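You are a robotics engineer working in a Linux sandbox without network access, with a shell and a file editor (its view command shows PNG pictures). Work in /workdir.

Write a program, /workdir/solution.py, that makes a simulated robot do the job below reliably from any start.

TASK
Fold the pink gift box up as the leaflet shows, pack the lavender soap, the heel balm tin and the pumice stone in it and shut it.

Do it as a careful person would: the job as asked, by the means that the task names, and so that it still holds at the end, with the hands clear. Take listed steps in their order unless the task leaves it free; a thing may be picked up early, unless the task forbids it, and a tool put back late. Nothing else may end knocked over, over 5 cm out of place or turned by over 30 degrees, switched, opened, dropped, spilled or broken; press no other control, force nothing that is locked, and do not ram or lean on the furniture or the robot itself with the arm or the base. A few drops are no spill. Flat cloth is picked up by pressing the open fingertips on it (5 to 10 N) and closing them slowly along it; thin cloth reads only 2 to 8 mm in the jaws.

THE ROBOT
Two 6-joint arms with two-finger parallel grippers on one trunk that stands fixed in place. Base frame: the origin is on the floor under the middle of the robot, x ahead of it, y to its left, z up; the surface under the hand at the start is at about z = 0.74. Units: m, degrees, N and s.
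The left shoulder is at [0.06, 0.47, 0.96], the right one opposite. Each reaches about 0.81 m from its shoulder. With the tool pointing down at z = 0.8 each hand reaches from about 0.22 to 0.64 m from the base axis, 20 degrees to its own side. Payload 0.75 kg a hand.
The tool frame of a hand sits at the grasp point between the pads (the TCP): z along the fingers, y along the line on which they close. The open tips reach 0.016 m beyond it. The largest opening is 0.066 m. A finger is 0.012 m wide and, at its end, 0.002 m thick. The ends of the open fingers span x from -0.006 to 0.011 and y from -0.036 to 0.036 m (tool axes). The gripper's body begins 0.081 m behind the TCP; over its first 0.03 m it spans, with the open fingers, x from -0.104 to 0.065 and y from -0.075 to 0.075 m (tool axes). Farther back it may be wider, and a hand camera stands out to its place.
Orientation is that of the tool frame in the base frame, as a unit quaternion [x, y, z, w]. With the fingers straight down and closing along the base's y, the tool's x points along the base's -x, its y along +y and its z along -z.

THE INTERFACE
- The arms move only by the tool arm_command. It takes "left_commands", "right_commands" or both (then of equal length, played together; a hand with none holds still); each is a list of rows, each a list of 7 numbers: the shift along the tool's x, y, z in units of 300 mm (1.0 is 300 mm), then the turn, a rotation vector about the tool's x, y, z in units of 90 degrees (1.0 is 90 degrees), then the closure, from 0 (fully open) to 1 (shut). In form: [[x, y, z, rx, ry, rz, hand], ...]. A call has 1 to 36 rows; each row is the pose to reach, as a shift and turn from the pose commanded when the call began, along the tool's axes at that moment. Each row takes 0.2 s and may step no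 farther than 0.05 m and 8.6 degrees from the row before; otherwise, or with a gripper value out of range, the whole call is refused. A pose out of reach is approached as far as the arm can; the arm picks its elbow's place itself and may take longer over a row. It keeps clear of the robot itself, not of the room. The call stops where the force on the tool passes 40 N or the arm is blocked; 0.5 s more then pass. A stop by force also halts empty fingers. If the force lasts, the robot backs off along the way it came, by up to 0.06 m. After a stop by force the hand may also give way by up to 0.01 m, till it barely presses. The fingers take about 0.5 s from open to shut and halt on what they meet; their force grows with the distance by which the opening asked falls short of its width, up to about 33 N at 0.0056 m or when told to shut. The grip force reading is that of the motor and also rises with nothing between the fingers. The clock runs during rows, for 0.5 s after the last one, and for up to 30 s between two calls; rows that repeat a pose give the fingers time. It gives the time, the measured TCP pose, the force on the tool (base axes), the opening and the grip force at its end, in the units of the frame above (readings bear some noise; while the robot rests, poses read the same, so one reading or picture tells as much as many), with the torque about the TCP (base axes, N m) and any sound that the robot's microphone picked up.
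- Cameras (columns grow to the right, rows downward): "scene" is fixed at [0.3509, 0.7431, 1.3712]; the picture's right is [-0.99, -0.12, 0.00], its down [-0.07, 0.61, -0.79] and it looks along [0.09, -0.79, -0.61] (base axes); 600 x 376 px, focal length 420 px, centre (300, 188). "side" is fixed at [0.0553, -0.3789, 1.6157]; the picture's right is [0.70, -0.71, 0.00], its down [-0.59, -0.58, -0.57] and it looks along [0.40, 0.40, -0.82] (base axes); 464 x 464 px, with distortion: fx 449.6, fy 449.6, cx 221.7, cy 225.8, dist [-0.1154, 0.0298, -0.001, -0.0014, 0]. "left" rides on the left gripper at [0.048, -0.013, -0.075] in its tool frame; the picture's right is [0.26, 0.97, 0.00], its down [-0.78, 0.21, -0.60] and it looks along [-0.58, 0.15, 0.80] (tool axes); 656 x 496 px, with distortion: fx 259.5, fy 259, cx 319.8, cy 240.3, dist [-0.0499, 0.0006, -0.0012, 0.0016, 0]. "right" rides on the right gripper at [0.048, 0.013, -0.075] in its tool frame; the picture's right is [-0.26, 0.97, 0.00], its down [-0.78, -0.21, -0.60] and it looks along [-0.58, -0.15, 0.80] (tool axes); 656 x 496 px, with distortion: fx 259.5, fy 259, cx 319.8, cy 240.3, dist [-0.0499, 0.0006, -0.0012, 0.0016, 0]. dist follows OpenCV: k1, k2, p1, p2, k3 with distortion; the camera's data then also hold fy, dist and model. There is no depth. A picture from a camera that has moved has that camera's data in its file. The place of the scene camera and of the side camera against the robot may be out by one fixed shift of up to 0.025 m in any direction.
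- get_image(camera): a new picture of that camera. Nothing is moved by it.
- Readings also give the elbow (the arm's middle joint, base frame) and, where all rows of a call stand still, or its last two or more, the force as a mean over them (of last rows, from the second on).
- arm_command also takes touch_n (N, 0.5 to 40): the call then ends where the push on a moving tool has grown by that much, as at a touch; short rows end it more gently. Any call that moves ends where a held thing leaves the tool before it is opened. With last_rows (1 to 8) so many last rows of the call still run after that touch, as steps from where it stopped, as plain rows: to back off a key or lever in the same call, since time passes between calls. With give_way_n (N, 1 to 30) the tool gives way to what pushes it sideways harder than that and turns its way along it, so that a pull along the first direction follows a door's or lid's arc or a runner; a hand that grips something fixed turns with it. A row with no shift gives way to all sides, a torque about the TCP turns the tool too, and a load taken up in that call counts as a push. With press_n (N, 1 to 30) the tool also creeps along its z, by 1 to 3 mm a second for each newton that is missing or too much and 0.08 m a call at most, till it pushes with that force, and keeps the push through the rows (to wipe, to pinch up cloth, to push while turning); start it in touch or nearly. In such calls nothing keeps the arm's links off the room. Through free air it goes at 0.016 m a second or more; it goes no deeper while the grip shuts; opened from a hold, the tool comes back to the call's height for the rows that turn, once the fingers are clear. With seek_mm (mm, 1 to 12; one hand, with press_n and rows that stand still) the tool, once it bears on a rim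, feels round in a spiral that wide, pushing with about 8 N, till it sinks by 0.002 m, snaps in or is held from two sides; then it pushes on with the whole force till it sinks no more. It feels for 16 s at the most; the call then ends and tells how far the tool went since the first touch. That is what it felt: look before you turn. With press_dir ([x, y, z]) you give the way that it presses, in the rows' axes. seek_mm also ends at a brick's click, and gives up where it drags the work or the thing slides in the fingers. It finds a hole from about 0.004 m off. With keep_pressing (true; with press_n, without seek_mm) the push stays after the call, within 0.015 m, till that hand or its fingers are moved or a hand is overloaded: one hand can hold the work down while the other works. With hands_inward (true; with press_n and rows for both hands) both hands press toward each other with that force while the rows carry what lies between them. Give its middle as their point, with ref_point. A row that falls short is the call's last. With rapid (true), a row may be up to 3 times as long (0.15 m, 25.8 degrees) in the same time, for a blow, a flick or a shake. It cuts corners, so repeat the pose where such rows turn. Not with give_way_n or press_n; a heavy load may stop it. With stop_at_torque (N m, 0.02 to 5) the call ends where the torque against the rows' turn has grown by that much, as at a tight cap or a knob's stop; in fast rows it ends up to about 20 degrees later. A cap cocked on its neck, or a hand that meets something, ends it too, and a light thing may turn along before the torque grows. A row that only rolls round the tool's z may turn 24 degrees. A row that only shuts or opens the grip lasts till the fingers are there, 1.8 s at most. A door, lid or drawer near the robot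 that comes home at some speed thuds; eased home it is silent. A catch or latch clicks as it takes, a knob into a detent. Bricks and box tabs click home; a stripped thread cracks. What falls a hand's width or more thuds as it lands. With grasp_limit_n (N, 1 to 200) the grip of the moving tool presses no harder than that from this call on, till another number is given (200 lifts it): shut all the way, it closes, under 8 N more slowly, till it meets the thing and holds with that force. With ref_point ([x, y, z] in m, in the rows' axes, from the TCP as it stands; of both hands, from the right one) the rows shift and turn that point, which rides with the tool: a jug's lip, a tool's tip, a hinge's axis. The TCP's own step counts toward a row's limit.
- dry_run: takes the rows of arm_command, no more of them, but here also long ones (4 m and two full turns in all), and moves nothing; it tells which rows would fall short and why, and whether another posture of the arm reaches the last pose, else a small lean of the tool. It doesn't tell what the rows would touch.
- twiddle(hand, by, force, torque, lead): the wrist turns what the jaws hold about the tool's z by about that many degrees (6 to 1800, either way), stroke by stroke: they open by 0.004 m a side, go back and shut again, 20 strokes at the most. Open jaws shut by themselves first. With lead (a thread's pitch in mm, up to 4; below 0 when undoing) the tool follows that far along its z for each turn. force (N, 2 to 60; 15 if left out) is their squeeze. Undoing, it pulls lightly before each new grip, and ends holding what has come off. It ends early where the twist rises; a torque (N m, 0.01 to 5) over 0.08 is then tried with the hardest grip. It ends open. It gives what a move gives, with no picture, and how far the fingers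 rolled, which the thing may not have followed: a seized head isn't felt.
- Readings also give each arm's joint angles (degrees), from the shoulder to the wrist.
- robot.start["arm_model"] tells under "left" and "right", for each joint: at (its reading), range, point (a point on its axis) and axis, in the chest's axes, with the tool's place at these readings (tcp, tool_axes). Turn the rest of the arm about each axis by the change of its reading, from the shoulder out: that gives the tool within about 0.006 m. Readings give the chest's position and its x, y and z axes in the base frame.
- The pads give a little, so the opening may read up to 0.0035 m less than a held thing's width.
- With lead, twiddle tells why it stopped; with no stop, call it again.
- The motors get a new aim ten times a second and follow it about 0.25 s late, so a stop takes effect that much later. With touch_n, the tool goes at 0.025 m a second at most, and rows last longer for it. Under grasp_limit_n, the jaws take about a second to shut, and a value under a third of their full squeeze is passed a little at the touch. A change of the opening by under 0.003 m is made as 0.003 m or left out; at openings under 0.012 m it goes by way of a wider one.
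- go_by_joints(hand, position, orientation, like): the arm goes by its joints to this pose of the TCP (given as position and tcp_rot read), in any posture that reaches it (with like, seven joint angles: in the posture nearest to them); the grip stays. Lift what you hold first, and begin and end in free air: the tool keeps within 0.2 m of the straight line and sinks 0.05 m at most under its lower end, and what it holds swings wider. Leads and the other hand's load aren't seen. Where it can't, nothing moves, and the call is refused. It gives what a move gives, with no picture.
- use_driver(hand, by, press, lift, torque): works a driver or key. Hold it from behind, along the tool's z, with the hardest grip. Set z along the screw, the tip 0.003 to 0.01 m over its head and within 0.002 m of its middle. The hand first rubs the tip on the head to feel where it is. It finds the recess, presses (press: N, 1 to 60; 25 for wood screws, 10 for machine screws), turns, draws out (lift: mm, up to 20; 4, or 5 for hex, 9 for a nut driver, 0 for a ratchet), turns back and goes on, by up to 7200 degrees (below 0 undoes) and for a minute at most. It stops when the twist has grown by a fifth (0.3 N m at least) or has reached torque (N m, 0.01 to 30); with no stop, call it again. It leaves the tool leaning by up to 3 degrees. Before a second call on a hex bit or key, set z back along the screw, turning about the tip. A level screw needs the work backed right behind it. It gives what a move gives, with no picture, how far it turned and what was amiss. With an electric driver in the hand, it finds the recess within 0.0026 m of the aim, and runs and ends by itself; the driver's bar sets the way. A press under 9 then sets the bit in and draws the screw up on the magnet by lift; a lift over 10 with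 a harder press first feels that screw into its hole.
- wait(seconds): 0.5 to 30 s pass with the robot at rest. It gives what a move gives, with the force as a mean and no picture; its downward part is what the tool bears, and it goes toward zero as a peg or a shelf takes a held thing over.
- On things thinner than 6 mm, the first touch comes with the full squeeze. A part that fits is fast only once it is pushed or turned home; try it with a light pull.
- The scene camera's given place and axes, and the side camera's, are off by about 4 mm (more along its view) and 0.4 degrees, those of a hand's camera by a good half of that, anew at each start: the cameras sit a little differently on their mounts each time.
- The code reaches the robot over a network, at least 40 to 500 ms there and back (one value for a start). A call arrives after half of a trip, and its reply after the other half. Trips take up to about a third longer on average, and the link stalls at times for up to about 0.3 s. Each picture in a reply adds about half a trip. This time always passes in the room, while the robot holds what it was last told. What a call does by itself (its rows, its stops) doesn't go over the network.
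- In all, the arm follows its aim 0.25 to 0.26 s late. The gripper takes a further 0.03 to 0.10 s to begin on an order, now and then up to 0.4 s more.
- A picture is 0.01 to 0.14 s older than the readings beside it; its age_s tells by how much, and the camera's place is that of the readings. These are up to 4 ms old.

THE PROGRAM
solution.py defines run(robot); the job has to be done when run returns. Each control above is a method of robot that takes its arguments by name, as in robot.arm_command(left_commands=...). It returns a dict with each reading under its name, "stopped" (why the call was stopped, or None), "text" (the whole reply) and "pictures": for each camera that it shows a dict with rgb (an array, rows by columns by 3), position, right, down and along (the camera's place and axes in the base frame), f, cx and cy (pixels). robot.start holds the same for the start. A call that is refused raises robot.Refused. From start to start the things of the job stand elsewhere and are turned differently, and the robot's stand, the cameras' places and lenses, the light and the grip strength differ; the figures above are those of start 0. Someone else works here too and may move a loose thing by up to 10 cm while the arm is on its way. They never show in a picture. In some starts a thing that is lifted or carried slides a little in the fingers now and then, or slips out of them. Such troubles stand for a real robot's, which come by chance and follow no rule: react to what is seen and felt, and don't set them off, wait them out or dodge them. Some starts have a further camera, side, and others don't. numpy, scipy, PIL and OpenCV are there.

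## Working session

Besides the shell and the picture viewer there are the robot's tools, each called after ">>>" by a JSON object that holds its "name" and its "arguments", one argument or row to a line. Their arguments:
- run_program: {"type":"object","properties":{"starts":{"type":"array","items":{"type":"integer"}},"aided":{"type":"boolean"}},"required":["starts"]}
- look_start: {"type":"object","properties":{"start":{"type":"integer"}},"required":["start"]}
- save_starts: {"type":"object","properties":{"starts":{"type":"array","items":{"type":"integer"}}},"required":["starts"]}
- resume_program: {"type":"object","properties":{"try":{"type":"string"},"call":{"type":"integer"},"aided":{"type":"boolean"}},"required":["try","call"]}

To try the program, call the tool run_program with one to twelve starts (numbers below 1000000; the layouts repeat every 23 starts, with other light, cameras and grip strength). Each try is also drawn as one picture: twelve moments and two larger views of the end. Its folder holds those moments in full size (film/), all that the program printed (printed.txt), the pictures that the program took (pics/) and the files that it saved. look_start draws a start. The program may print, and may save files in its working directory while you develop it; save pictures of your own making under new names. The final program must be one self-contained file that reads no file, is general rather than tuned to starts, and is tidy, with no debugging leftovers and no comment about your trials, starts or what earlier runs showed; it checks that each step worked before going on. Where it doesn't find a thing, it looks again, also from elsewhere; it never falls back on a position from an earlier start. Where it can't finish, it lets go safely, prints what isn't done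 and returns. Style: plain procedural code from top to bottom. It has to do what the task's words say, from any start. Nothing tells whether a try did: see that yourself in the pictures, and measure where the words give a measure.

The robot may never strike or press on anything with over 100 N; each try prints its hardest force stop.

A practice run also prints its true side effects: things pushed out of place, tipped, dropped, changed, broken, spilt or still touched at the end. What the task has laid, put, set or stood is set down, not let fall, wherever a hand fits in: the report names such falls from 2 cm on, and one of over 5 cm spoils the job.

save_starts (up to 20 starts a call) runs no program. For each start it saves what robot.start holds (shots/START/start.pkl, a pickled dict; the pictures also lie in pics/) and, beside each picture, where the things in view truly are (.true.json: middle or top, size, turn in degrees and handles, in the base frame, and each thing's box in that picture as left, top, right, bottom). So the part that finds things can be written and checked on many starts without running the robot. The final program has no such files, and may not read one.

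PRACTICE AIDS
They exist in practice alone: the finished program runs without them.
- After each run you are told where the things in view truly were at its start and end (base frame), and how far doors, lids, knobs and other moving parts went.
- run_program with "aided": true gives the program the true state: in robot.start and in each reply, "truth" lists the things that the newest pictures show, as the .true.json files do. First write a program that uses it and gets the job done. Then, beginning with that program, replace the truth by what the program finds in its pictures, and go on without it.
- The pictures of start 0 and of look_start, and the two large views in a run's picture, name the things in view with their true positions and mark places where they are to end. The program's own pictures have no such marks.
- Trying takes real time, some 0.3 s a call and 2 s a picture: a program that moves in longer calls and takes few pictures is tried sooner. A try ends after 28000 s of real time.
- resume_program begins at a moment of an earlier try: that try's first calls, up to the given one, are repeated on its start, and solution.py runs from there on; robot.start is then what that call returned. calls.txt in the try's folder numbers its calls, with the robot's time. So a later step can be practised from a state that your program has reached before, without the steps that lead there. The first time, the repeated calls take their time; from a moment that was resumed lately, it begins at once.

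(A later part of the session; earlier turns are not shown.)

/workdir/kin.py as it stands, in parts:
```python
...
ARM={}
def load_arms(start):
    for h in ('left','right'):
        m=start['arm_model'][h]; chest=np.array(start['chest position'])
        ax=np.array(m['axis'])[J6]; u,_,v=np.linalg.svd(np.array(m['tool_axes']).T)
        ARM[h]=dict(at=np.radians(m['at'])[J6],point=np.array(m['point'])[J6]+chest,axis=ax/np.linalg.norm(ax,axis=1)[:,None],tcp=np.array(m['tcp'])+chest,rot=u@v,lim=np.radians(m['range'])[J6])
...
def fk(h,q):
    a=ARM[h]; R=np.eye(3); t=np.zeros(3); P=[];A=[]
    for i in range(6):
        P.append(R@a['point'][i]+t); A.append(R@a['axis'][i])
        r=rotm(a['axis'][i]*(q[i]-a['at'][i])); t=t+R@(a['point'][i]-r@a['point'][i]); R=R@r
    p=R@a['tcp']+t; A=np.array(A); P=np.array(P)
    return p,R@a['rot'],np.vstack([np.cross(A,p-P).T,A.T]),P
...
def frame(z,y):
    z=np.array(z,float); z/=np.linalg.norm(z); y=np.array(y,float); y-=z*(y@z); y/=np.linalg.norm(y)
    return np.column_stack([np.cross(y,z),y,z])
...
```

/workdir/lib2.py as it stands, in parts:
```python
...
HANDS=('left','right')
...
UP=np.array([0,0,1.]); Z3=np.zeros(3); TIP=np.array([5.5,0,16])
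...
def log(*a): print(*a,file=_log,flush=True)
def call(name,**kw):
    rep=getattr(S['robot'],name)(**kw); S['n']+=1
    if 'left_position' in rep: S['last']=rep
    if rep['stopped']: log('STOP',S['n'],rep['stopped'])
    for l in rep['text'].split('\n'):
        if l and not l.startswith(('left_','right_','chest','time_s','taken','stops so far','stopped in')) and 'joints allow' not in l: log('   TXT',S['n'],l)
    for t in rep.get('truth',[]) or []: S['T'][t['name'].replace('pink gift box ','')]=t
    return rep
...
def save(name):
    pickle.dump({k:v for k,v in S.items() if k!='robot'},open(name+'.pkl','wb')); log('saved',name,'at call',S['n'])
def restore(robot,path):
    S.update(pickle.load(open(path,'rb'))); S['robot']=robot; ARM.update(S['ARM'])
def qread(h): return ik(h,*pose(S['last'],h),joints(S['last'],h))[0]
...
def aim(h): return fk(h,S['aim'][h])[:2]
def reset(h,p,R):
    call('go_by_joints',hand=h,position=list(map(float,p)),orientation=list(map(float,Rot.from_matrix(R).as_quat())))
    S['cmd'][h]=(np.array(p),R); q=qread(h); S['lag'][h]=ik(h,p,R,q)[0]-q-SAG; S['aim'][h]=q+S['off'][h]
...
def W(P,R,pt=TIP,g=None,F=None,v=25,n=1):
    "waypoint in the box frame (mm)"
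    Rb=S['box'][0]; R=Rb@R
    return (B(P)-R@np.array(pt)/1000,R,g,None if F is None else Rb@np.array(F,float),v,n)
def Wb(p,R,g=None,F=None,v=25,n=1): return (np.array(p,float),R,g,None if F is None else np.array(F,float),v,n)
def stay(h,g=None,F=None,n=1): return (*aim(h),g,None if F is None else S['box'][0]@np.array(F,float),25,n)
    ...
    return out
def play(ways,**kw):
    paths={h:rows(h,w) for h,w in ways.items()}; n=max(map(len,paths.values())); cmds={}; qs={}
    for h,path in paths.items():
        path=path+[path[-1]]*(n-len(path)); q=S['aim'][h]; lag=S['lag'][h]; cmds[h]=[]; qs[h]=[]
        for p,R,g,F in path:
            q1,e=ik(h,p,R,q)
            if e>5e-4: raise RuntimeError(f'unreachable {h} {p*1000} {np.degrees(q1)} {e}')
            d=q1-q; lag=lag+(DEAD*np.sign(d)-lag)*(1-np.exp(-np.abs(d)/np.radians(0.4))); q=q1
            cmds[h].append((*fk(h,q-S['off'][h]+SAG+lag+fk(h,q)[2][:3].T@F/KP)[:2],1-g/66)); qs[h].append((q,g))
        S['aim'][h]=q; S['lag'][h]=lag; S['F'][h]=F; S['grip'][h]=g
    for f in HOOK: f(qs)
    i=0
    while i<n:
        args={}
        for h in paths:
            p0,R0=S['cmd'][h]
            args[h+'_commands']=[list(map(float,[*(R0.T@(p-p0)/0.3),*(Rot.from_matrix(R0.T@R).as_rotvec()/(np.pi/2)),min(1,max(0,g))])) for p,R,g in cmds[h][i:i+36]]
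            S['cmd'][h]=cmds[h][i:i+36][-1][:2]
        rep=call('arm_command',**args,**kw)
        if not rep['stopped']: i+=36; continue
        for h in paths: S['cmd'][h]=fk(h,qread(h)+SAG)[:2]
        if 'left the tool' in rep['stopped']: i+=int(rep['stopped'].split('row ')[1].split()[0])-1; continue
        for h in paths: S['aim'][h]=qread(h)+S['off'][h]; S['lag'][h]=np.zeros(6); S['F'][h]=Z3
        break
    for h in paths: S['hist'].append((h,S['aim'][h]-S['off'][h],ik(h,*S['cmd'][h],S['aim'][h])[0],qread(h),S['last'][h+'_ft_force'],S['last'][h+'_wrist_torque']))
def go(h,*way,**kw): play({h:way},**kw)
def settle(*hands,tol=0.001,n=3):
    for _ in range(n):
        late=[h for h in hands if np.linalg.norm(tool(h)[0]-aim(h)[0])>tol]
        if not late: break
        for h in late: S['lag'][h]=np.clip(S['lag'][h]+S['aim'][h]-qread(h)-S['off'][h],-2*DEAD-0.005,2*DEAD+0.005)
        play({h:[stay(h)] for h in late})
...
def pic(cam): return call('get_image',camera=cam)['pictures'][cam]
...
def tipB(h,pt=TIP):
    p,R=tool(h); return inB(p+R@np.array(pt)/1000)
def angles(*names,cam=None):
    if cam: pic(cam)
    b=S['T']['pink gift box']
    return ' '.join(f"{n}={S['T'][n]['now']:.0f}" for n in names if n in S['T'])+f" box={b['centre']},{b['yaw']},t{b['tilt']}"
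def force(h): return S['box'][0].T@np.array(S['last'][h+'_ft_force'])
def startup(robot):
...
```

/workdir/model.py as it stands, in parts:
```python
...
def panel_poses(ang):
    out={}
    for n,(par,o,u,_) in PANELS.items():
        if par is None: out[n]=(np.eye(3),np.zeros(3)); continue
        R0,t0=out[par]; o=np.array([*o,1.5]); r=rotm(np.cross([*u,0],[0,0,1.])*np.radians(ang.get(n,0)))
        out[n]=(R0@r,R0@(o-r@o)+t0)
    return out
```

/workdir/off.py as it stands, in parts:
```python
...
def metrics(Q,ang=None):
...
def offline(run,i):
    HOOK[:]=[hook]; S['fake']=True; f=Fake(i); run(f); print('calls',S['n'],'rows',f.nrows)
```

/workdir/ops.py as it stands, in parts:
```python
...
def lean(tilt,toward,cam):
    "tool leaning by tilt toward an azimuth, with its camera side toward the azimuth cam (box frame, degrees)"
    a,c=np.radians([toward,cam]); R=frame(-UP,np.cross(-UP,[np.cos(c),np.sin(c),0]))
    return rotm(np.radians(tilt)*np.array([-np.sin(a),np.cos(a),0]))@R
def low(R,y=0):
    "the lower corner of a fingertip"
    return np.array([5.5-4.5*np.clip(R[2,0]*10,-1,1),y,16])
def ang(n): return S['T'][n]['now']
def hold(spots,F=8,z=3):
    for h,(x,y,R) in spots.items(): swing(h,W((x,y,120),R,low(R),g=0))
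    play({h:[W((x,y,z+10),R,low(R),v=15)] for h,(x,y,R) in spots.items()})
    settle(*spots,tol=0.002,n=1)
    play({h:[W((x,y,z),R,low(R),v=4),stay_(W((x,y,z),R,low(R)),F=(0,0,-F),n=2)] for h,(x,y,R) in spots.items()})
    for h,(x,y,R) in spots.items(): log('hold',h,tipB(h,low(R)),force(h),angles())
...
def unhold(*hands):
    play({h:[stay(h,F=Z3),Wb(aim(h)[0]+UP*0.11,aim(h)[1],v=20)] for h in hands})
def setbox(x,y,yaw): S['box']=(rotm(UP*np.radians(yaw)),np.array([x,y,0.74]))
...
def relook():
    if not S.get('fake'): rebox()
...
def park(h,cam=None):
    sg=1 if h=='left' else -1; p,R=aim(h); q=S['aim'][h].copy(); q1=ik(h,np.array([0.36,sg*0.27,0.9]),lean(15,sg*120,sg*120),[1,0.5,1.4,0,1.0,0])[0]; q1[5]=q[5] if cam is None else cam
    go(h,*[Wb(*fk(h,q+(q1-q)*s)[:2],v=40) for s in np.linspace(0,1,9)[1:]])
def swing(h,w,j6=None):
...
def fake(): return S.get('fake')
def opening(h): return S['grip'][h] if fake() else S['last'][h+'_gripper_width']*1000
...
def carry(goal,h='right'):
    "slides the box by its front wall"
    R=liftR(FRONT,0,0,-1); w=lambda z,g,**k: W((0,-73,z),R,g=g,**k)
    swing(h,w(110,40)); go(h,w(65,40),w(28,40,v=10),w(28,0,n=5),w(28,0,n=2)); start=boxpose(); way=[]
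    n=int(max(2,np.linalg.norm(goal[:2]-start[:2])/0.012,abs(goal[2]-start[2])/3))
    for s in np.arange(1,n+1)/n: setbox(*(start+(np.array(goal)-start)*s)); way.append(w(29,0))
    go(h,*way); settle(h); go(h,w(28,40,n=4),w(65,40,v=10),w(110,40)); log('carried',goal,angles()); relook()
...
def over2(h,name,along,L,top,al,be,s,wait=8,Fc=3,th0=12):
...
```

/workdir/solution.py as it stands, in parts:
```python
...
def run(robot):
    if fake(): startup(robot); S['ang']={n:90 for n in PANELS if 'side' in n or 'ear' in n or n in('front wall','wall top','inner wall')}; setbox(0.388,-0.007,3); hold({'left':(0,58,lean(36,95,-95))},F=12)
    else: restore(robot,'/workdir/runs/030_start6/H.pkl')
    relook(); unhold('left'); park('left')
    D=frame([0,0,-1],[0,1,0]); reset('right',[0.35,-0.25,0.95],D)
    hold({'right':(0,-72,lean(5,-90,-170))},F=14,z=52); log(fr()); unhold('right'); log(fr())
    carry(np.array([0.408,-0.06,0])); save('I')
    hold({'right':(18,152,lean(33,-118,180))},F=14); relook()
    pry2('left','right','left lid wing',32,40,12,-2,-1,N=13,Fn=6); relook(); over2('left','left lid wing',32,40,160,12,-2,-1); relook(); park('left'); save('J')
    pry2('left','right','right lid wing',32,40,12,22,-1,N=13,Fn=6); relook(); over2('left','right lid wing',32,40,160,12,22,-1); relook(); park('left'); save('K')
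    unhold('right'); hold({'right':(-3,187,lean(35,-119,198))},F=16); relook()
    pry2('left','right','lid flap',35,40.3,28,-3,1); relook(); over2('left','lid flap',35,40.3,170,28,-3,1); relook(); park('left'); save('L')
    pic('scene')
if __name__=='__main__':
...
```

View /workdir/runs/031_start6/film.png

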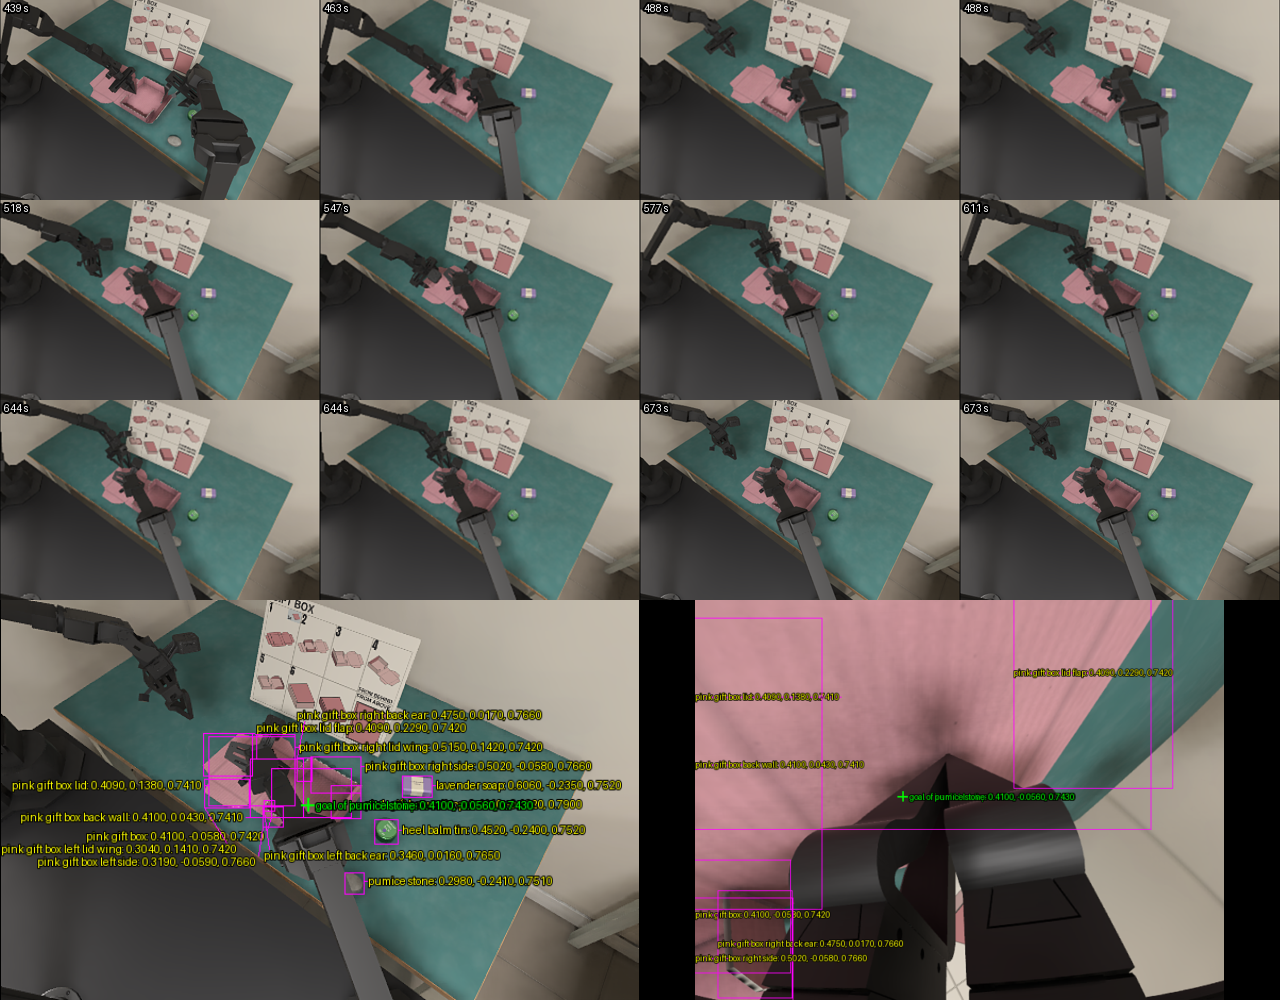

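```bash
cd /workdir && cat > /tmp/a.py <<'E'
import sys; sys.path.insert(0,'/workdir')
import pickle, numpy as np
from kin import *
np.set_printoptions(linewidth=200,suppress=True,precision=1)
S=pickle.load(open('/workdir/runs/031_start6/J.pkl','rb')); ARM.update(S['ARM'])
H=S['hist']
for i,(h,qa,qc,qr,f,t) in enumerate(H):
    if i>len(H)-75 and h=='left': print(i,h,(fk(h,qr)[0]-fk(h,qa)[0])*1000,(fk(h,qc)[0]-fk(h,qa)[0])*1000,f)
E
python3 /tmp/a.py; grep -n STOP runs/02[7-9]*/log.txt runs/030*/log.txt; head -c 1500 runs/030_start6/calls.txt | tail -c 600; tail -5 runs/031_start6/calls.txt | cut -c1-300
```

```text
133 left [ 0.2 -0.2  0.7] [ 6.3 -5.1 24.1] [-1.2, -0.2, -4.0]
134 left [-0.4 -1.2  0.5] [ 4.7 -0.4 17.3] [5.3, -6.9, -2.1]
135 left [-1.   2.8 -3.1] [ 6.8 -1.6  5.7] [-3.3, 3.2, 3.8]
136 left [ 2.   0.6 -1.2] [ 7.5 -3.9  8.4] [-4.5, 5.0, 3.0]
137 left [ 2.1 -0.7  1.5] [ -2.9   8.2 -16.2] [-2.6, 2.8, 20.8]
155 left [ 6.7 -6.2 28. ] [ 7.8 -4.  22.9] [-1.1, 0.2, -4.3]
156 left [ 4.2 -7.  17.1] [ 2.3  1.6 11.4] [5.6, -3.2, -1.2]
173 left [ 5.8 -6.8 21.1] [ 3.2 -6.6  7.1] [-1.6, 6.0, -0.1]
174 left [  6.1 -11.4  19.6] [-0.4 -2.5  2.1] [0.3, 0.5, 2.2]
175 left [ 4.5 -5.  10. ] [-4.4  5.2 -7.5] [2.0, -1.6, 1.3]
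176 left [ 1.3 -3.5  8.7] [-6.4  6.8 -8.2] [1.2, -1.7, 1.2]
177 left [ 1.6 -2.1  8.6] [-5.1  6.7 -7.9] [1.0, 1.4, 1.0]
178 left [ 3.1 -7.  16.9] [-3.8  3.3 -1.8] [1.4, -1.0, 2.1]
179 left [10.4 -5.9 20.8] [11.8 -0.7 12.5] [-1.7, 1.1, -2.4]
180 left [35.4  2.  30.8] [36.6  4.3 23.9] [-1.5, -0.8, -4.2]
182 left [  9.6 -12.6  25.2] [ 1.3 -5.   9.2] [2.6, -1.7, 1.4]
184 left [  4.9 -10.2  24.7] [ 5.2 -7.7 17.8] [-1.1, 0.3, -4.6]
185 left [  9.6 -12.1  19.7] [ 1.6 -1.   2. ] [0.7, 0.3, 1.6]
186 left [ 5.6 -6.1 11.1] [-4.5  6.2 -7.9] [1.7, -1.4, 2.4]
187 left [ 4.8 -5.2 10. ] [-5.2  5.3 -7.9] [1.1, -1.8, 0.7]
188 left [ 3.9 -4.5  9.6] [-6.4  4.8 -7.9] [1.6, -1.7, 1.5]
189 left [ 14.3 -10.8  27.7] [15.8 -7.9 21.3] [-0.9, -0.9, -4.9]
190 left [  8.1 -11.6  20. ] [ 7.9 -3.2  3.7] [-4.5, 3.8, 2.6]
191 left [  8.3 -10.8  19.8] [ 7.1 -3.2  3.3] [-4.5, 4.4, 2.4]
192 left [  7.7 -11.3  18.7] [ 6.3 -3.3  2.9] [-4.4, 3.0, 2.2]
193 left [  7.8 -11.4  19.3] [ 5.6 -3.5  2.5] [-3.6, 3.4, 1.8]
194 left [ 3.9 -8.  25.6] [ 6.1 -7.4 18.6] [-0.6, 0.7, -3.7]
195 left [ 2.4 -5.3 21.4] [ 2.3  0.1 11.8] [5.4, -3.5, -1.1]
runs/027_start6/log.txt:19:STOP 171 stopped in row 1 (right hand): the force on the tool passed its limit at 46 N (the readings are from after the stop); the commanded pose is now the measured one
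runs/029_start6/log.txt:3:STOP 166 stopped in row 15 (right hand): the held thing left the tool; the commanded pose is now the measured one
runs/030_start6/log.txt:3:STOP 166 stopped in row 15 (right hand): the held thing left the tool; the commanded pose is now the measured one
s arm_command
44 95.7 s arm_command
45 103.7 s arm_command
46 104.8 s arm_command
47 106.8 s arm_command
48 107.8 s arm_command
49 108.7 s arm_command
50 109.5 s arm_command
51 110.8 s arm_command
52 112.3 s arm_command
53 117.0 s arm_command
54 120.7 s wait
55 125.2 s arm_command
56 127.2 s arm_command
57 130.2 s arm_command
58 134.4 s arm_command
59 142.0 s arm_command
60 144.3 s arm_command
61 145.1 s arm_command
62 147.0 s arm_command
63 151.2 s arm_command
64 153.2 s arm_command
65 158.4 s arm_command
66 159.2 s arm_command
67 160.2 s arm_command
68 161.1 s arm_command
69 169.7 s wait
70 273 659.3 s arm_command
274 668.0 s wait
275 670.7 s arm_command
276 673.0 s arm_command
277 673.2 s get_image
```

```bash
cd /workdir && cat >> /tmp/a.py <<'E'
print()
SAG=np.radians([0,-1.1,-0.5,0,-0.1,0])
def T(q):
    p,R=fk('left',q)[:2]; M=np.eye(4); M[:3,:3]=R; M[:3,3]=p; return M
h,qa,qc,qr,f,t=H[137]
for k in (0,0.5,1):
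    D=T(qr+k*SAG)@np.linalg.inv(T(qc))
    for i in (155,156,173,174,194,195):
        _,qa1,qc1,qr1,_,_=H[i]; M=D@T(qc1); q=ik('left',M[:3,3],M[:3,:3],qc1)[0]
        print(k,i,np.degrees(q-qr1),np.degrees(qc1-qa1))
E
python3 /tmp/a.py | tail -18
```

```text
0 155 [-0.2 -1.1 -0.5  0.1 -0.   0.3] [-0.2 -1.9 -1.  -0.3  0.1  0.3]
0 156 [-0.4 -1.1  0.1 -1.1  0.9  0.5] [-0.3 -1.9  0.1 -0.3  0.1  0.3]
0 173 [ 0.4  0.7 -0.9  0.1  0.2 -0.8] [ 0.3 -0.3 -1.  -0.3  0.1 -0.3]
0 174 [ 0.3  0.6  0.  -0.3 -0.   0.6] [ 0.3 -0.3  0.  -0.3 -0.3  0.3]
0 194 [-0.2 -0.3 -1.   0.   0.  -0.1] [-0.1 -1.9 -1.   0.3  0.1 -0.3]
0 195 [-0.2 -0.1 -0.1 -0.6  0.1  0.4] [-0.3 -1.9  0.1  0.3 -0.1 -0.3]
0.5 155 [-0.2 -1.7 -0.6  0.1 -0.1  0.2] [-0.2 -1.9 -1.  -0.3  0.1  0.3]
0.5 156 [-0.4 -1.6  0.  -0.8  0.8  0.3] [-0.3 -1.9  0.1 -0.3  0.1  0.3]
0.5 173 [ 0.4  0.1 -1.  -0.3  0.1 -0.5] [ 0.3 -0.3 -1.  -0.3  0.1 -0.3]
0.5 174 [ 0.3  0.1 -0.1 -0.7 -0.1  1. ] [ 0.3 -0.3  0.  -0.3 -0.3  0.3]
0.5 194 [-0.1 -0.8 -1.1 -0.2 -0.1  0.1] [-0.1 -1.9 -1.   0.3  0.1 -0.3]
0.5 195 [-0.2 -0.7 -0.1 -0.3 -0.1  0.2] [-0.3 -1.9  0.1  0.3 -0.1 -0.3]
1 155 [-0.2 -2.2 -0.8  0.2 -0.2  0.1] [-0.2 -1.9 -1.  -0.3  0.1  0.3]
1 156 [-0.5 -2.2  0.  -0.5  0.6  0.1] [-0.3 -1.9  0.1 -0.3  0.1  0.3]
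1 173 [ 0.5 -0.4 -1.1 -0.6  0.  -0.2] [ 0.3 -0.3 -1.  -0.3  0.1 -0.3]
1 174 [ 0.3 -0.4 -0.3 -1.2 -0.1  1.4] [ 0.3 -0.3  0.  -0.3 -0.3  0.3]
1 194 [-0.1 -1.4 -1.2 -0.5 -0.2  0.3] [-0.1 -1.9 -1.   0.3  0.1 -0.3]
1 195 [-0.2 -1.2 -0.2 -0.  -0.3 -0. ] [-0.3 -1.9  0.1  0.3 -0.1 -0.3]
```

```bash
cd /workdir && python3 - <<'E'
s=open('lib2.py').read()
s=s.replace("""def play(ways,**kw):
    paths=""","""def play(ways,**kw):
    ways={**{h:[stay(h,n=2)] for h in S.pop('stale',())},**ways}
    paths=""")
s=s.replace("""        for h in paths: S['cmd'][h]=fk(h,qread(h)+SAG)[:2]
""","""        for h in HANDS: S['cmd'][h]=fk(h,qread(h)+SAG)[:2]
        S['stale']=HANDS
""")
open('lib2.py','w').write(s)
s=open('solution.py').read()
s=s.replace("relook(); unhold('left'); park('left')\n","relook(); unhold('left'); park('left')\n    if not fake(): reset('left',*aim('left'))\n")
s=s.replace("    pic('scene')","    unhold('right'); pic('scene')")
open('solution.py','w').write(s)
E
python3 solution.py 6
```

```text
  tight ['hold:14', 'run:4', 'offline:65'] {'l.table': 21}
  tight ['unhold:18', 'run:6', 'offline:65'] {'l.table': 21}
  tight ['over2:223', 'run:12', 'offline:65'] {'hands': 21}
  tight ['over2:224', 'run:12', 'offline:65'] {'hands': 18}
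  tight ['over2:231', 'run:12', 'offline:65'] {'hands': 21}
calls 79 rows 581
```

>>> {"name": "resume_program", "arguments": {
  "try": "030_start6",
  "call": 183,
  "aided": true
}}

```text
start 6: the program ran to its end; ended at 664 s after 86 calls; force stops 0; side effects: none; picture: runs/032_start6/film.png
truly, at the start (base frame, m): pink gift box middle [0.462, -0.007, 0.741], turned 1.0 degrees; lavender soap middle [0.606, -0.235, 0.752], turned -60.0 degrees; pink gift box inside top [0.462, -0.005, 0.743], turned 1.0 degrees; heel balm tin middle [0.452, -0.24, 0.752], turned -107.0 degrees; pumice stone middle [0.298, -0.241, 0.751], turned -73.0 degrees; pink gift box left side middle [0.346, -0.008, 0.741], turned to 0.0 degrees (shut 90.0, open 0.0); pink gift box left back ear middle [0.345, 0.092, 0.741], turned to 0.0 degrees (shut 90.0, open 0.0); pink gift box back wall middle [0.46, 0.094, 0.741], turned to -0.0 degrees (shut 90.0, open 0.0); pink gift box left front ear middle [0.347, -0.11, 0.741], turned to -0.0 degrees (shut 90.0, open 0.0); pink gift box left lid wing middle [0.354, 0.191, 0.741], turned to 0.0 degrees (shut 90.0, open 0.0); pink gift box lid middle [0.459, 0.19, 0.741], turned to 0.0 degrees (shut 90.0, open 0.0); pink gift box front wall middle [0.463, -0.107, 0.741], turned to -0.0 degrees (shut 90.0, open 0.0); pink gift box wall top middle [0.463, -0.135, 0.741], turned to -0.0 degrees (shut 90.0, open 0.0); pink gift box right side middle [0.577, -0.005, 0.741], turned to 0.0 degrees (shut 90.0, open 0.0); pink gift box inner wall middle [0.463, -0.162, 0.741], turned to 0.0 degrees (shut 90.0, open 0.0); pink gift box right back ear middle [0.576, 0.095, 0.741], turned to 0.0 degrees (shut 90.0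, open 0.0)
truly, at the end (base frame, m): pink gift box middle [0.411, -0.056, 0.742], turned 2.0 degrees; lavender soap middle [0.606, -0.235, 0.752], turned -60.0 degrees; pink gift box inside top [0.411, -0.054, 0.743], turned 2.0 degrees; heel balm tin middle [0.452, -0.24, 0.752], turned -107.0 degrees; pumice stone middle [0.298, -0.241, 0.751], turned -73.0 degrees; pink gift box lid middle [0.402, 0.14, 0.741], turned to 0.0 degrees (shut 90.0, open 0.0); pink gift box left lid wing middle [0.317, 0.139, 0.76], turned to 96.0 degrees (shut 90.0, open 0.0); pink gift box right lid wing middle [0.487, 0.147, 0.76], turned to 97.0 degrees (shut 90.0, open 0.0); pink gift box back wall middle [0.406, 0.045, 0.742], turned to -0.0 degrees (shut 90.0, open 0.0); pink gift box left back ear middle [0.343, 0.015, 0.765], turned to 87.6 degrees (shut 90.0, open 0.0); pink gift box right back ear middle [0.472, 0.021, 0.766], turned to 86.6 degrees (shut 90.0, open 0.0); pink gift box lid flap middle [0.398, 0.231, 0.742], turned to 0.0 degrees (shut 90.0, open 0.0); pink gift box left side middle [0.319, -0.06, 0.766], turned to 90.0 degrees (shut 90.0, open 0.0); pink gift box right side middle [0.502, -0.052, 0.766], turned to 89.4 degrees (shut 90.0, open 0.0); pink gift box wall top middle [0.414, -0.13, 0.79], turned to 90.3 degrees (shut 90.0, open 0.0); pink gift box inner wall middle [0.414, -0.126, 0.766], turned to 88.8 degrees (shut 90.0, open 0.0)
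truly, parts that move: pink gift box left side turns from 90 (shut) to 0 (open) degrees: 0 at the start, 0 to 90 on the way, 90 at the end; pink gift box left back ear turns from 90 (shut) to 0 (open) degrees: 0 at the start, 0 to 87.7 on the way, 87.6 at the end; pink gift box back wall turns from 90 (shut) to 0 (open) degrees: -0 at the start, -0.9 to -0 on the way, -0 at the end; pink gift box left front ear turns from 90 (shut) to 0 (open) degrees: -0 at the start, -0 to -0 on the way, -0 at the end; pink gift box left lid wing turns from 90 (shut) to 0 (open) degrees: 0 at the start, 0 to 161.3 on the way, 96 at the end; pink gift box lid turns from 90 (shut) to 0 (open) degrees: 0 at the start, -0.1 to 0.1 on the way, 0 at the end; pink gift box front wall turns from 90 (shut) to 0 (open) degrees: -0 at the start, -0 to 89.7 on the way, 89.4 at the end; pink gift box wall top turns from 90 (shut) to 0 (open) degrees: -0 at the start, -0 to 92.1 on the way, 90.3 at the end
```

```bash
cd /workdir && ./L 1 400
```

```text
/workdir/runs/032_start6
hold right [-1.7 -70.3 51.5] [-0.8 0.3 23.6] box=[0.388, -0.007, 0.742],3.0,t0
89.7 92.0 87.1 89.6 89.6 90.0 89.4 box=[0.388, -0.007, 0.742],3.0,t0
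89.4 92.1 87.1 89.6 89.6 90.0 89.4 box=[0.388, -0.008, 0.742],3.0,t0
carried [0.4 -0.1 0.] box=[0.407, -0.058, 0.742],0.0,t0
saved I at call 199
hold right [17. 154.6 3.8] [-2.3 -2.1 21.2] box=[0.407, -0.058, 0.742],0.0,t0
left lid wing touch [3.9 -0.7 0.5] push [-1. -4.3 1.5] | [-21.2 -7.4 32.3] [-11.8 3.9 2.3] [4. -4.4 20.6] 51 57 set left lid wing=28 box=[0.405, -0.059, 0.742],-2.0,t0
left lid wing 70 [28.5 68.7] 71 over [31.5 161.3] 161 [-4.7 4.4 5.5] held [31.5 161.9] 161 set left lid wing=96 box=[0.405, -0.059, 0.742],-2.0,t0
saved J at call 223
right lid wing touch [4.9 0.8 1.] push [-0.9 -9.9 1.4] | [-42.2 -24.5 11.3] [3.1 -2.4 -0.1] [-8.9 -3.7 20.6] 5 5 set right lid wing=5 box=[0.41, -0.057, 0.742],1.0,t0
right lid wing 70 [34.2 57.2] 52 over [26.5 139.7] 131 [5.2 -0.6 7.8] more [26.4 162.1] 158 held [26.5 165.9] 163 set right lid wing=97 box=[0.411, -0.056, 0.742],3.0,t0
saved K at call 243
hold right [-3.4 187.9 3.3] [0.4 1.2 25.1] box=[0.411, -0.057, 0.741],3.0,t0
lid flap touch [4.9 -0.6 0.9] push [-1.1 4.2 1.3] | [-43.5 17.6 32.5] [-0.2 1.3 -4.2] [-6.6 -17.8 27.6] 0 0 set lid flap=0 box=[0.411, -0.055, 0.742],2.0,t0
lid flap 70 [31.6 86.6] 0 over [27.8 178.3] 0 [-5.7 4.4 3.3] held [27.8 178.3] 0 set lid flap=0 box=[0.411, -0.055, 0.742],2.0,t0
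saved L at call 267
```

```bash
cd /workdir && cat >> ops.py <<'E'

def wallR(n,lean_deg,toward,s):
    "tool over an upright wall with the normal n, leaning along the wall"
    a=np.radians(lean_deg); return frame(-np.cos(a)*UP-np.sin(a)*np.array(toward,float),s*np.array(n,float))
def pinch(h,P,R,g=36):
    P=np.array(P,float); back=-R[:,2]
    swing(h,W(P+UP*75,R,g=g)); go(h,W(P+UP*32,R),W(P,R,v=10)); settle(h,tol=0.002,n=1); go(h,W(P,R,g=0,n=5),W(P,R,n=2)); return opening(h)
def unpinch(h,g=30):
    p,R=aim(h); go(h,stay(h,g=g,F=Z3,n=4),Wb(p+UP*0.03,R,v=10),Wb(p+UP*0.075,R))
def tipped(name,th,flex):
    "the pose of the base when the panel lies flat and its crease is bent by th"
    k=min(1,th/14); R,t=panel_poses({name:th,**{n:k*a for n,a in flex.items()}})[name]
    return R.T,-R.T@t
def rock(h,holder,name,spot,P,R,top=40,flex={},F=14,wait=2):
    P=np.array(P,float); hold({holder:spot},F=F); w=pinch(h,P,R)
    def at(th,flex=flex):
        Rb,tb=tipped(name,th,flex); return W(Rb@P+tb,Rb@R,v=20)
    ang0=S.pop('ang',None); go(h,*[at(t) for t in np.linspace(0,top,11)[1:]])
    if fake():
        import off; Rb,tb=tipped(name,top,flex); keep=S['box']; S['box']=(keep[0]@Rb,keep[0]@tb/1000+keep[1]); m=off.metrics({k:(S['aim'][k],S['grip'][k]) for k in HANDS},{**ang0,name:top,**flex}); S['box']=keep
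        print('  top',name,{k:round(v) for k,v in m.items() if v<off.LIM[k.split('.')[-1]]*1.5})
    m=f'{name} w={w:.1f} top '+angles(name,'back wall','lid')+f' {force(h)} {force(holder)} {tipB(holder,low(spot[2]))}'
    call('wait',seconds=wait); m+='' if fake() else f' {ang(name):.0f}'
    rest=0.55*(top-11); go(h,*[at(t,{}) for t in np.linspace(top-5,rest,5)]); m+='' if fake() else f' back {ang(name):.0f}'
    unhold(holder); go(h,*[at(t,{}) for t in np.linspace(rest,0,6)[1:]]); unpinch(h); S['ang']=ang0; log(m,'set',angles(name,'back wall','lid'))
E
cat > solution.py <<'E'
import sys; sys.path.insert(0,'/workdir')
from ops import *
X=np.array([1.,0,0]); Y=np.array([0,1.,0])
def run(robot):
    if fake():
        startup(robot); S['ang']={n:90 for n in PANELS if 'side' in n or 'ear' in n or n in('front wall','wall top','inner wall')}; setbox(0.407,-0.058,0)
    else: restore(robot,'/workdir/runs/032_start6/I.pkl')
    relook(); carry(np.array([0.385,-0.07,0]))
    rock('right','left','right lid wing',(98,200,lean(15,90,180)),(-91.5,40,28),wallR(X,35,-Y,1),top=42,flex={'lid':3,'back wall':1}); relook()
    rock('right','left','left lid wing',(-98,200,lean(15,110,0)),(91.5,40,28),wallR(X,35,-Y,1),top=42,flex={'lid':3,'back wall':1}); relook()
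    rock('right','left','lid flap',(0,278,lean(15,90,-90)),(-91.5,-10,30),wallR(X,48,-Y,1),top=36,flex={'lid':6,'back wall':3}); relook(); save('J')
if __name__=='__main__':
    import off; off.offline(run,int(sys.argv[1]))
E
python3 solution.py 6; cat log.txt | tail -5; python3 - <<'E'
import sys; sys.path.insert(0,'/workdir')
import pickle
from kin import *
load_arms(pickle.load(open('/workdir/shots/6/start.pkl','rb')))
p,R,J,P=fk('left',ARM['left']['at']); print(P, p, np.linalg.norm(P[4]-p))
E
```

```text
  top right lid wing {}
  tight ['hold:12', 'rock:247', 'run:10'] {'l.platf': 11}
  tight ['hold:14', 'rock:247', 'run:10'] {'l.platf': 1}
saved cal at call 16
carried [ 0.4 -0.1  0. ]  box=[0.462, -0.007, 0.741],1.0,t0
hold left [ 98. 200.   3.] [ 0.8 -0.5  0.3]  box=[0.462, -0.007, 0.741],1.0,t0
right lid wing w=0.0 top back wall=-0 lid=0 box=[0.462, -0.007, 0.741],1.0,t0 [-0.9 -0.2 -0.3] [ 0.8 -0.5  0.3] [ 98. 200.   3.] set back wall=-0 lid=0 box=[0.462, -0.007, 0.741],1.0,t0
hold left [-98. 200.   3.] [ 0.8 -0.5  0.3]  box=[0.462, -0.007, 0.741],1.0,t0
[[0.06   0.4701 0.9118]
 [0.06   0.4701 0.9599]
 [0.187  0.2825 1.1653]
 [0.2979 0.1187 1.195 ]
 [0.3534 0.0368 1.2099]
 [0.3518 0.039  1.1052]] [0.3504 0.041  1.0102] 0.19976668891484384Traceback (most recent call last):
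  File "/workdir/solution.py", line 13, in <module>
    import off; off.offline(run,int(sys.argv[1]))
                ~~~~~~~~~~~^^^^^^^^^^^^^^^^^^^^^^
  File "/workdir/off.py", line 65, in offline
    HOOK[:]=[hook]; S['fake']=True; f=Fake(i); run(f); print('calls',S['n'],'rows',f.nrows)
                                               ~~~^^^
  File "/workdir/solution.py", line 10, in run
    rock('right','left','left lid wing',(-98,200,lean(15,110,0)),(91.5,40,28),wallR(X,35,-Y,1),top=42,flex={'lid':3,'back wall':1}); relook()
    ~~~~^^^^^^^^^^^^^^^^^^^^^^^^^^^^^^^^^^^^^^^^^^^^^^^^^^^^^^^^^^^^^^^^^^^^^^^^^^^^^^^^^^^^^^^^^^^^^^^^^^^^^^^^^^^^^^^^^^^^^^^^^^^
  File "/workdir/ops.py", line 250, in rock
    ang0=S.pop('ang',None); go(h,*[at(t) for t in np.linspace(0,top,11)[1:]])
                            ~~^^^^^^^^^^^^^^^^^^^^^^^^^^^^^^^^^^^^^^^^^^^^^^^
  File "/workdir/lib2.py", line 83, in go
    def go(h,*way,**kw): play({h:way},**kw)
                         ~~~~^^^^^^^^^^^^^^
  File "/workdir/lib2.py", line 63, in play
    if e>5e-4: raise RuntimeError(f'unreachable {h} {p*1000} {np.degrees(q1)} {e}')
               ^^^^^^^^^^^^^^^^^^^^^^^^^^^^^^^^^^^^^^^^^^^^^^^^^^^^^^^^^^^^^^^^^^^^
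RuntimeError: unreachable right [413.1 -41.  884.4] [ 52.7  24.2 105.  -58.    7.1 175. ] 0.0416779235922326
```

```bash
cd /workdir && sed -i "s/(-98,200,lean(15,110,0)),(91.5,40,28),wallR(X,35,-Y,1)/(-98,200,lean(15,110,-90)),(91.5,30,28),wallR(X,14,-Y,1)/" solution.py && python3 solution.py 6 2>&1 | tail -12
```

```text
    rock('right','left','left lid wing',(-98,200,lean(15,110,-90)),(91.5,30,28),wallR(X,14,-Y,1),top=42,flex={'lid':3,'back wall':1}); relook()
    ~~~~^^^^^^^^^^^^^^^^^^^^^^^^^^^^^^^^^^^^^^^^^^^^^^^^^^^^^^^^^^^^^^^^^^^^^^^^^^^^^^^^^^^^^^^^^^^^^^^^^^^^^^^^^^^^^^^^^^^^^^^^^^^^^
  File "/workdir/ops.py", line 250, in rock
    ang0=S.pop('ang',None); go(h,*[at(t) for t in np.linspace(0,top,11)[1:]])
                            ~~^^^^^^^^^^^^^^^^^^^^^^^^^^^^^^^^^^^^^^^^^^^^^^^
  File "/workdir/lib2.py", line 83, in go
    def go(h,*way,**kw): play({h:way},**kw)
                         ~~~~^^^^^^^^^^^^^^
  File "/workdir/lib2.py", line 63, in play
    if e>5e-4: raise RuntimeError(f'unreachable {h} {p*1000} {np.degrees(q1)} {e}')
               ^^^^^^^^^^^^^^^^^^^^^^^^^^^^^^^^^^^^^^^^^^^^^^^^^^^^^^^^^^^^^^^^^^^^
RuntimeError: unreachable right [410.2 -46.2 888. ] [ 59.4  28.1  92.6 -44.7  37.8 175. ] 0.0065878295428895735
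```

```bash
cd /workdir && sed -i "s/-Y,1)/-Y,-1)/" solution.py && python3 solution.py 6 2>&1 | tail -12
```

```text
  top right lid wing {'r.card': 16}
  tight ['hold:12', 'rock:247', 'run:10'] {'l.platf': 21}
  tight ['hold:14', 'rock:247', 'run:10'] {'l.platf': 20}
  top left lid wing {'l.j5': 20, 'l.platf': 20}
  tight ['unhold:18', 'rock:257', 'run:10'] {'l.platf': 20}
  top lid flap {}
calls 56 rows 425
```

```bash
cd /workdir && cat > solution.py <<'E'
import sys; sys.path.insert(0,'/workdir')
from ops import *
X=np.array([1.,0,0]); Y=np.array([0,1.,0])
def run(robot):
    if fake():
        startup(robot); S['ang']={n:90 for n in PANELS if 'side' in n or 'ear' in n or n in('front wall','wall top','inner wall')}; setbox(0.407,-0.058,0)
    else: restore(robot,'/workdir/runs/032_start6/I.pkl')
    relook()
    rock('right','left','right lid wing',(98,200,lean(15,90,-90)),(-91.5,40,28),wallR(X,30,-Y,-1),top=42,flex={'lid':3,'back wall':1}); relook()
    rock('right','left','left lid wing',(-98,200,lean(15,110,-90)),(91.5,20,28),wallR(X,22,-Y,-1),top=42,flex={'lid':3,'back wall':1}); relook()
    rock('right','left','lid flap',(0,278,lean(15,90,-90)),(-91.5,-10,30),wallR(X,48,-Y,-1),top=36,flex={'lid':6,'back wall':3}); relook(); save('J')
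    park('left'); hold({'right':(18,152,lean(33,-118,180))},F=12); relook()
    over2('left','left lid wing',35,40,160,10,2,-1); relook(); park('left')
    over2('left','right lid wing',32,40,160,10,22,-1); relook(); park('left')
    unhold('right'); hold({'right':(-3,187,lean(35,-119,198))},F=12); relook()
    over2('left','lid flap',35,40.3,172,24,-3,1); relook(); park('left'); unhold('right'); park('right'); save('K')
    rock('right','left','back wall',(0,90,lean(35,90,-90)),(-91.5,-30,30),wallR(X,45,-Y,-1),top=40); relook(); park('left'); park('right'); save('L'); pic('scene')
if __name__=='__main__':
    import off; off.offline(run,int(sys.argv[1]))
E
python3 solution.py 6 2>&1 | tail -22
```

```text
  top right lid wing {'l.card': 15, 'r.reach': 20}
  top left lid wing {'l.j5': 21}
  top lid flap {}
  tight ['over2:223', 'run:13', 'offline:65'] {'hands': 22}
  tight ['over2:224', 'run:13', 'offline:65'] {'hands': 14}
  tight ['over2:231', 'run:13', 'offline:65'] {'hands': 16}
  tight ['hold:12', 'rock:247', 'run:17'] {'l.card': 8}
  tight ['hold:14', 'rock:247', 'run:17'] {'l.card': 4}
  top back wall {'l.table': 26, 'l.card': 4}
calls 99 rows 870
```

```bash
cd /workdir && sed -i "s/'left lid wing',35,40,160,10,2,-1/'left lid wing',35,40,158,12,-6,-1/; s/(0,90,lean(35,90,-90))/(0,90,lean(20,90,-90))/" solution.py && python3 solution.py 6 2>&1 | tail -22
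```

```text
  top right lid wing {'l.card': 15, 'r.reach': 20}
  top left lid wing {'l.j5': 21}
  top lid flap {}
  tight ['over2:224', 'run:13', 'offline:65'] {'hands': 21}
  tight ['over2:231', 'run:13', 'offline:65'] {'hands': 25}
  top back wall {}
calls 99 rows 875
```

>>> {"name": "resume_program", "arguments": {
  "try": "032_start6",
  "call": 199,
  "aided": true
}}

```text
start 6: the program ran to its end; ended at 766 s after 100 calls; force stops 0; side effects: none; picture: runs/033_start6/film.png
truly, at the start (base frame, m): pink gift box middle [0.462, -0.007, 0.741], turned 1.0 degrees; lavender soap middle [0.606, -0.235, 0.752], turned -60.0 degrees; pink gift box inside top [0.462, -0.005, 0.743], turned 1.0 degrees; heel balm tin middle [0.452, -0.24, 0.752], turned -107.0 degrees; pumice stone middle [0.298, -0.241, 0.751], turned -73.0 degrees; pink gift box left side middle [0.346, -0.008, 0.741], turned to 0.0 degrees (shut 90.0, open 0.0); pink gift box left back ear middle [0.345, 0.092, 0.741], turned to 0.0 degrees (shut 90.0, open 0.0); pink gift box back wall middle [0.46, 0.094, 0.741], turned to -0.0 degrees (shut 90.0, open 0.0); pink gift box left front ear middle [0.347, -0.11, 0.741], turned to -0.0 degrees (shut 90.0, open 0.0); pink gift box left lid wing middle [0.354, 0.191, 0.741], turned to 0.0 degrees (shut 90.0, open 0.0); pink gift box lid middle [0.459, 0.19, 0.741], turned to 0.0 degrees (shut 90.0, open 0.0); pink gift box front wall middle [0.463, -0.107, 0.741], turned to -0.0 degrees (shut 90.0, open 0.0); pink gift box wall top middle [0.463, -0.135, 0.741], turned to -0.0 degrees (shut 90.0, open 0.0); pink gift box right side middle [0.577, -0.005, 0.741], turned to 0.0 degrees (shut 90.0, open 0.0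); pink gift box inner wall middle [0.463, -0.162, 0.741], turned to 0.0 degrees (shut 90.0, open 0.0); pink gift box right back ear middle [0.576, 0.095, 0.741], turned to 0.0 degrees (shut 90.0, open 0.0)
truly, at the end (base frame, m): pink gift box middle [0.419, -0.047, 0.741], turned -1.0 degrees; lavender soap middle [0.606, -0.235, 0.752], turned -60.0 degrees; pink gift box inside top [0.419, -0.046, 0.743], turned -1.0 degrees; heel balm tin middle [0.452, -0.24, 0.752], turned -107.0 degrees; pumice stone middle [0.298, -0.241, 0.751], turned -73.0 degrees; pink gift box lid flap middle [0.423, 0.232, 0.797], turned to 0.1 degrees (shut 90.0, open 0.0); pink gift box left lid wing middle [0.337, 0.144, 0.792], turned to 95.5 degrees (shut 90.0, open 0.0); pink gift box lid middle [0.422, 0.145, 0.773], turned to -0.3 degrees (shut 90.0, open 0.0); pink gift box wall top middle [0.418, -0.121, 0.79], turned to 90.3 degrees (shut 90.0, open 0.0); pink gift box front wall middle [0.418, -0.124, 0.766], turned to 89.4 degrees (shut 90.0, open 0.0); pink gift box inner wall middle [0.418, -0.117, 0.766], turned to 88.9 degrees (shut 90.0, open 0.0); pink gift box right lid wing middle [0.506, 0.142, 0.791], turned to 99.5 degrees (shut 90.0, open 0.0); pink gift box left side middle [0.328, -0.046, 0.766], turned to 89.2 degrees (shut 90.0, open 0.0); pink gift box back wall middle [0.421, 0.053, 0.748], turned to 15.6 degrees (shut 90.0, open 0.0); pink gift box left back ear middle [0.355, 0.028, 0.766], turned to 87.1 degrees (shut 90.0, open 0.0); pink gift box right side middle [0.511, -0.048, 0.766], turned to 90.2 degrees (shut 90.0, open 0.0)
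truly, parts that move: pink gift box left side turns from 90 (shut) to 0 (open) degrees: 0 at the start, 0 to 91.6 on the way, 89.2 at the end; pink gift box left back ear turns from 90 (shut) to 0 (open) degrees: 0 at the start, 0 to 87.7 on the way, 87.1 at the end; pink gift box back wall turns from 90 (shut) to 0 (open) degrees: -0 at the start, -1.7 to 42.2 on the way, 15.6 at the end; pink gift box left front ear turns from 90 (shut) to 0 (open) degrees: -0 at the start, -0 to -0 on the way, -0 at the end; pink gift box left lid wing turns from 90 (shut) to 0 (open) degrees: 0 at the start, 0 to 160.5 on the way, 95.5 at the end; pink gift box lid turns from 90 (shut) to 0 (open) degrees: 0 at the start, -0.4 to 2.8 on the way, -0.3 at the end; pink gift box front wall turns from 90 (shut) to 0 (open) degrees: -0 at the start, -0 to 89.7 on the way, 89.4 at the end; pink gift box wall top turns from 90 (shut) to 0 (open) degrees: -0 at the start, -0 to 92.1 on the way, 90.3 at the end
```

```bash
cd /workdir && ./L 1 400
```

```text
/workdir/runs/033_start6
hold left [98. 200.6 2.8] [3.1 -1.2 25.6] box=[0.407, -0.058, 0.742],0.0,t0
right lid wing w=2.0 top right lid wing=40 back wall=1 lid=3 box=[0.435, -0.057, 0.809],-1.0,t41 [-15.9 -16.4 6.8] [3. -1. 27.1] [98.7 200.6 3.7] 41 back 16 set right lid wing=16 back wall=-0 lid=0 box=[0.404, -0.054, 0.742],0.0,t0
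hold left [-97.9 200.3 3.3] [0.8 0.7 24.7] box=[0.404, -0.054, 0.742],0.0,t0
left lid wing w=2.0 top left lid wing=42 back wall=-1 lid=3 box=[0.374, -0.055, 0.808],0.0,t42 [6.4 7.7 -3.2] [-2. 3.2 30.1] [-98.7 199.9 4.1] 42 back 16 set left lid wing=16 back wall=-0 lid=0 box=[0.401, -0.055, 0.742],0.0,t0
hold left [-0.2 279.9 2.9] [-2.3 1.4 25.6] box=[0.401, -0.055, 0.742],0.0,t0
STOP 233 stopped in row 9 (right hand): the held thing left the tool; the commanded pose is now the measured one
lid flap w=2.0 top lid flap=0 back wall=0 lid=-0 box=[0.399, -0.056, 0.742],-1.0,t0 [-5.3 -11.4 -3.4] [-0.6 0.6 4.] [-0.4 279.5 3.3] 0 back 0 set lid flap=0 back wall=-0 lid=0 box=[0.418, -0.049, 0.742],-1.0,t0
saved J at call 239
hold right [18.1 154.2 3.7] [-0.9 -1.6 20.1] box=[0.419, -0.047, 0.742],-1.0,t0
left lid wing 70 [29.7 66.9] 67 over [29.3 161.4] 160 [-5.2 1.9 6.2] held [29.2 162.2] 160 set left lid wing=96 box=[0.419, -0.047, 0.742],-1.0,t0
right lid wing 70 [30.3 61.2] 67 over [28.6 154.6] 156 [2.5 1.2 5.8] more [28.6 165.1] 166 held [28.6 165.9] 167 set right lid wing=100 box=[0.419, -0.047, 0.742],-1.0,t0
 TXT 270 right hand out of reach, approached as far as the arm can: row 4 (row 4: joint 2 at its end (1 is at the shoulder); short by 0.008 m and 1.0 degrees)
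hold right [-2.4 189.8 3.8] [4.8 8. 9.1] box=[0.42, -0.046, 0.741],-1.0,t0
lid flap 70 [29.8 86.4] 0 over [25.4 179.5] 0 [-10.5 7. 12.5] held [25.5 179.4] 0 set lid flap=0 box=[0.419, -0.047, 0.742],-1.0,t0
saved K at call 282
hold left [-1.2 90.5 3.3] [-4. 5.7 28.2] box=[0.421, -0.049, 0.741],-1.0,t0
back wall w=2.0 top back wall=42 back wall=42 lid=1 box=[0.422, -0.034, 0.795],0.0,t43 [-0. -3.1 -12.] [-2.5 1.1 27.3] [-2.1 84. 4.1] 42 back 20 set back wall=16 back wall=16 lid=-0 box=[0.419, -0.047, 0.741],-1.0,t0
saved L at call 298
```

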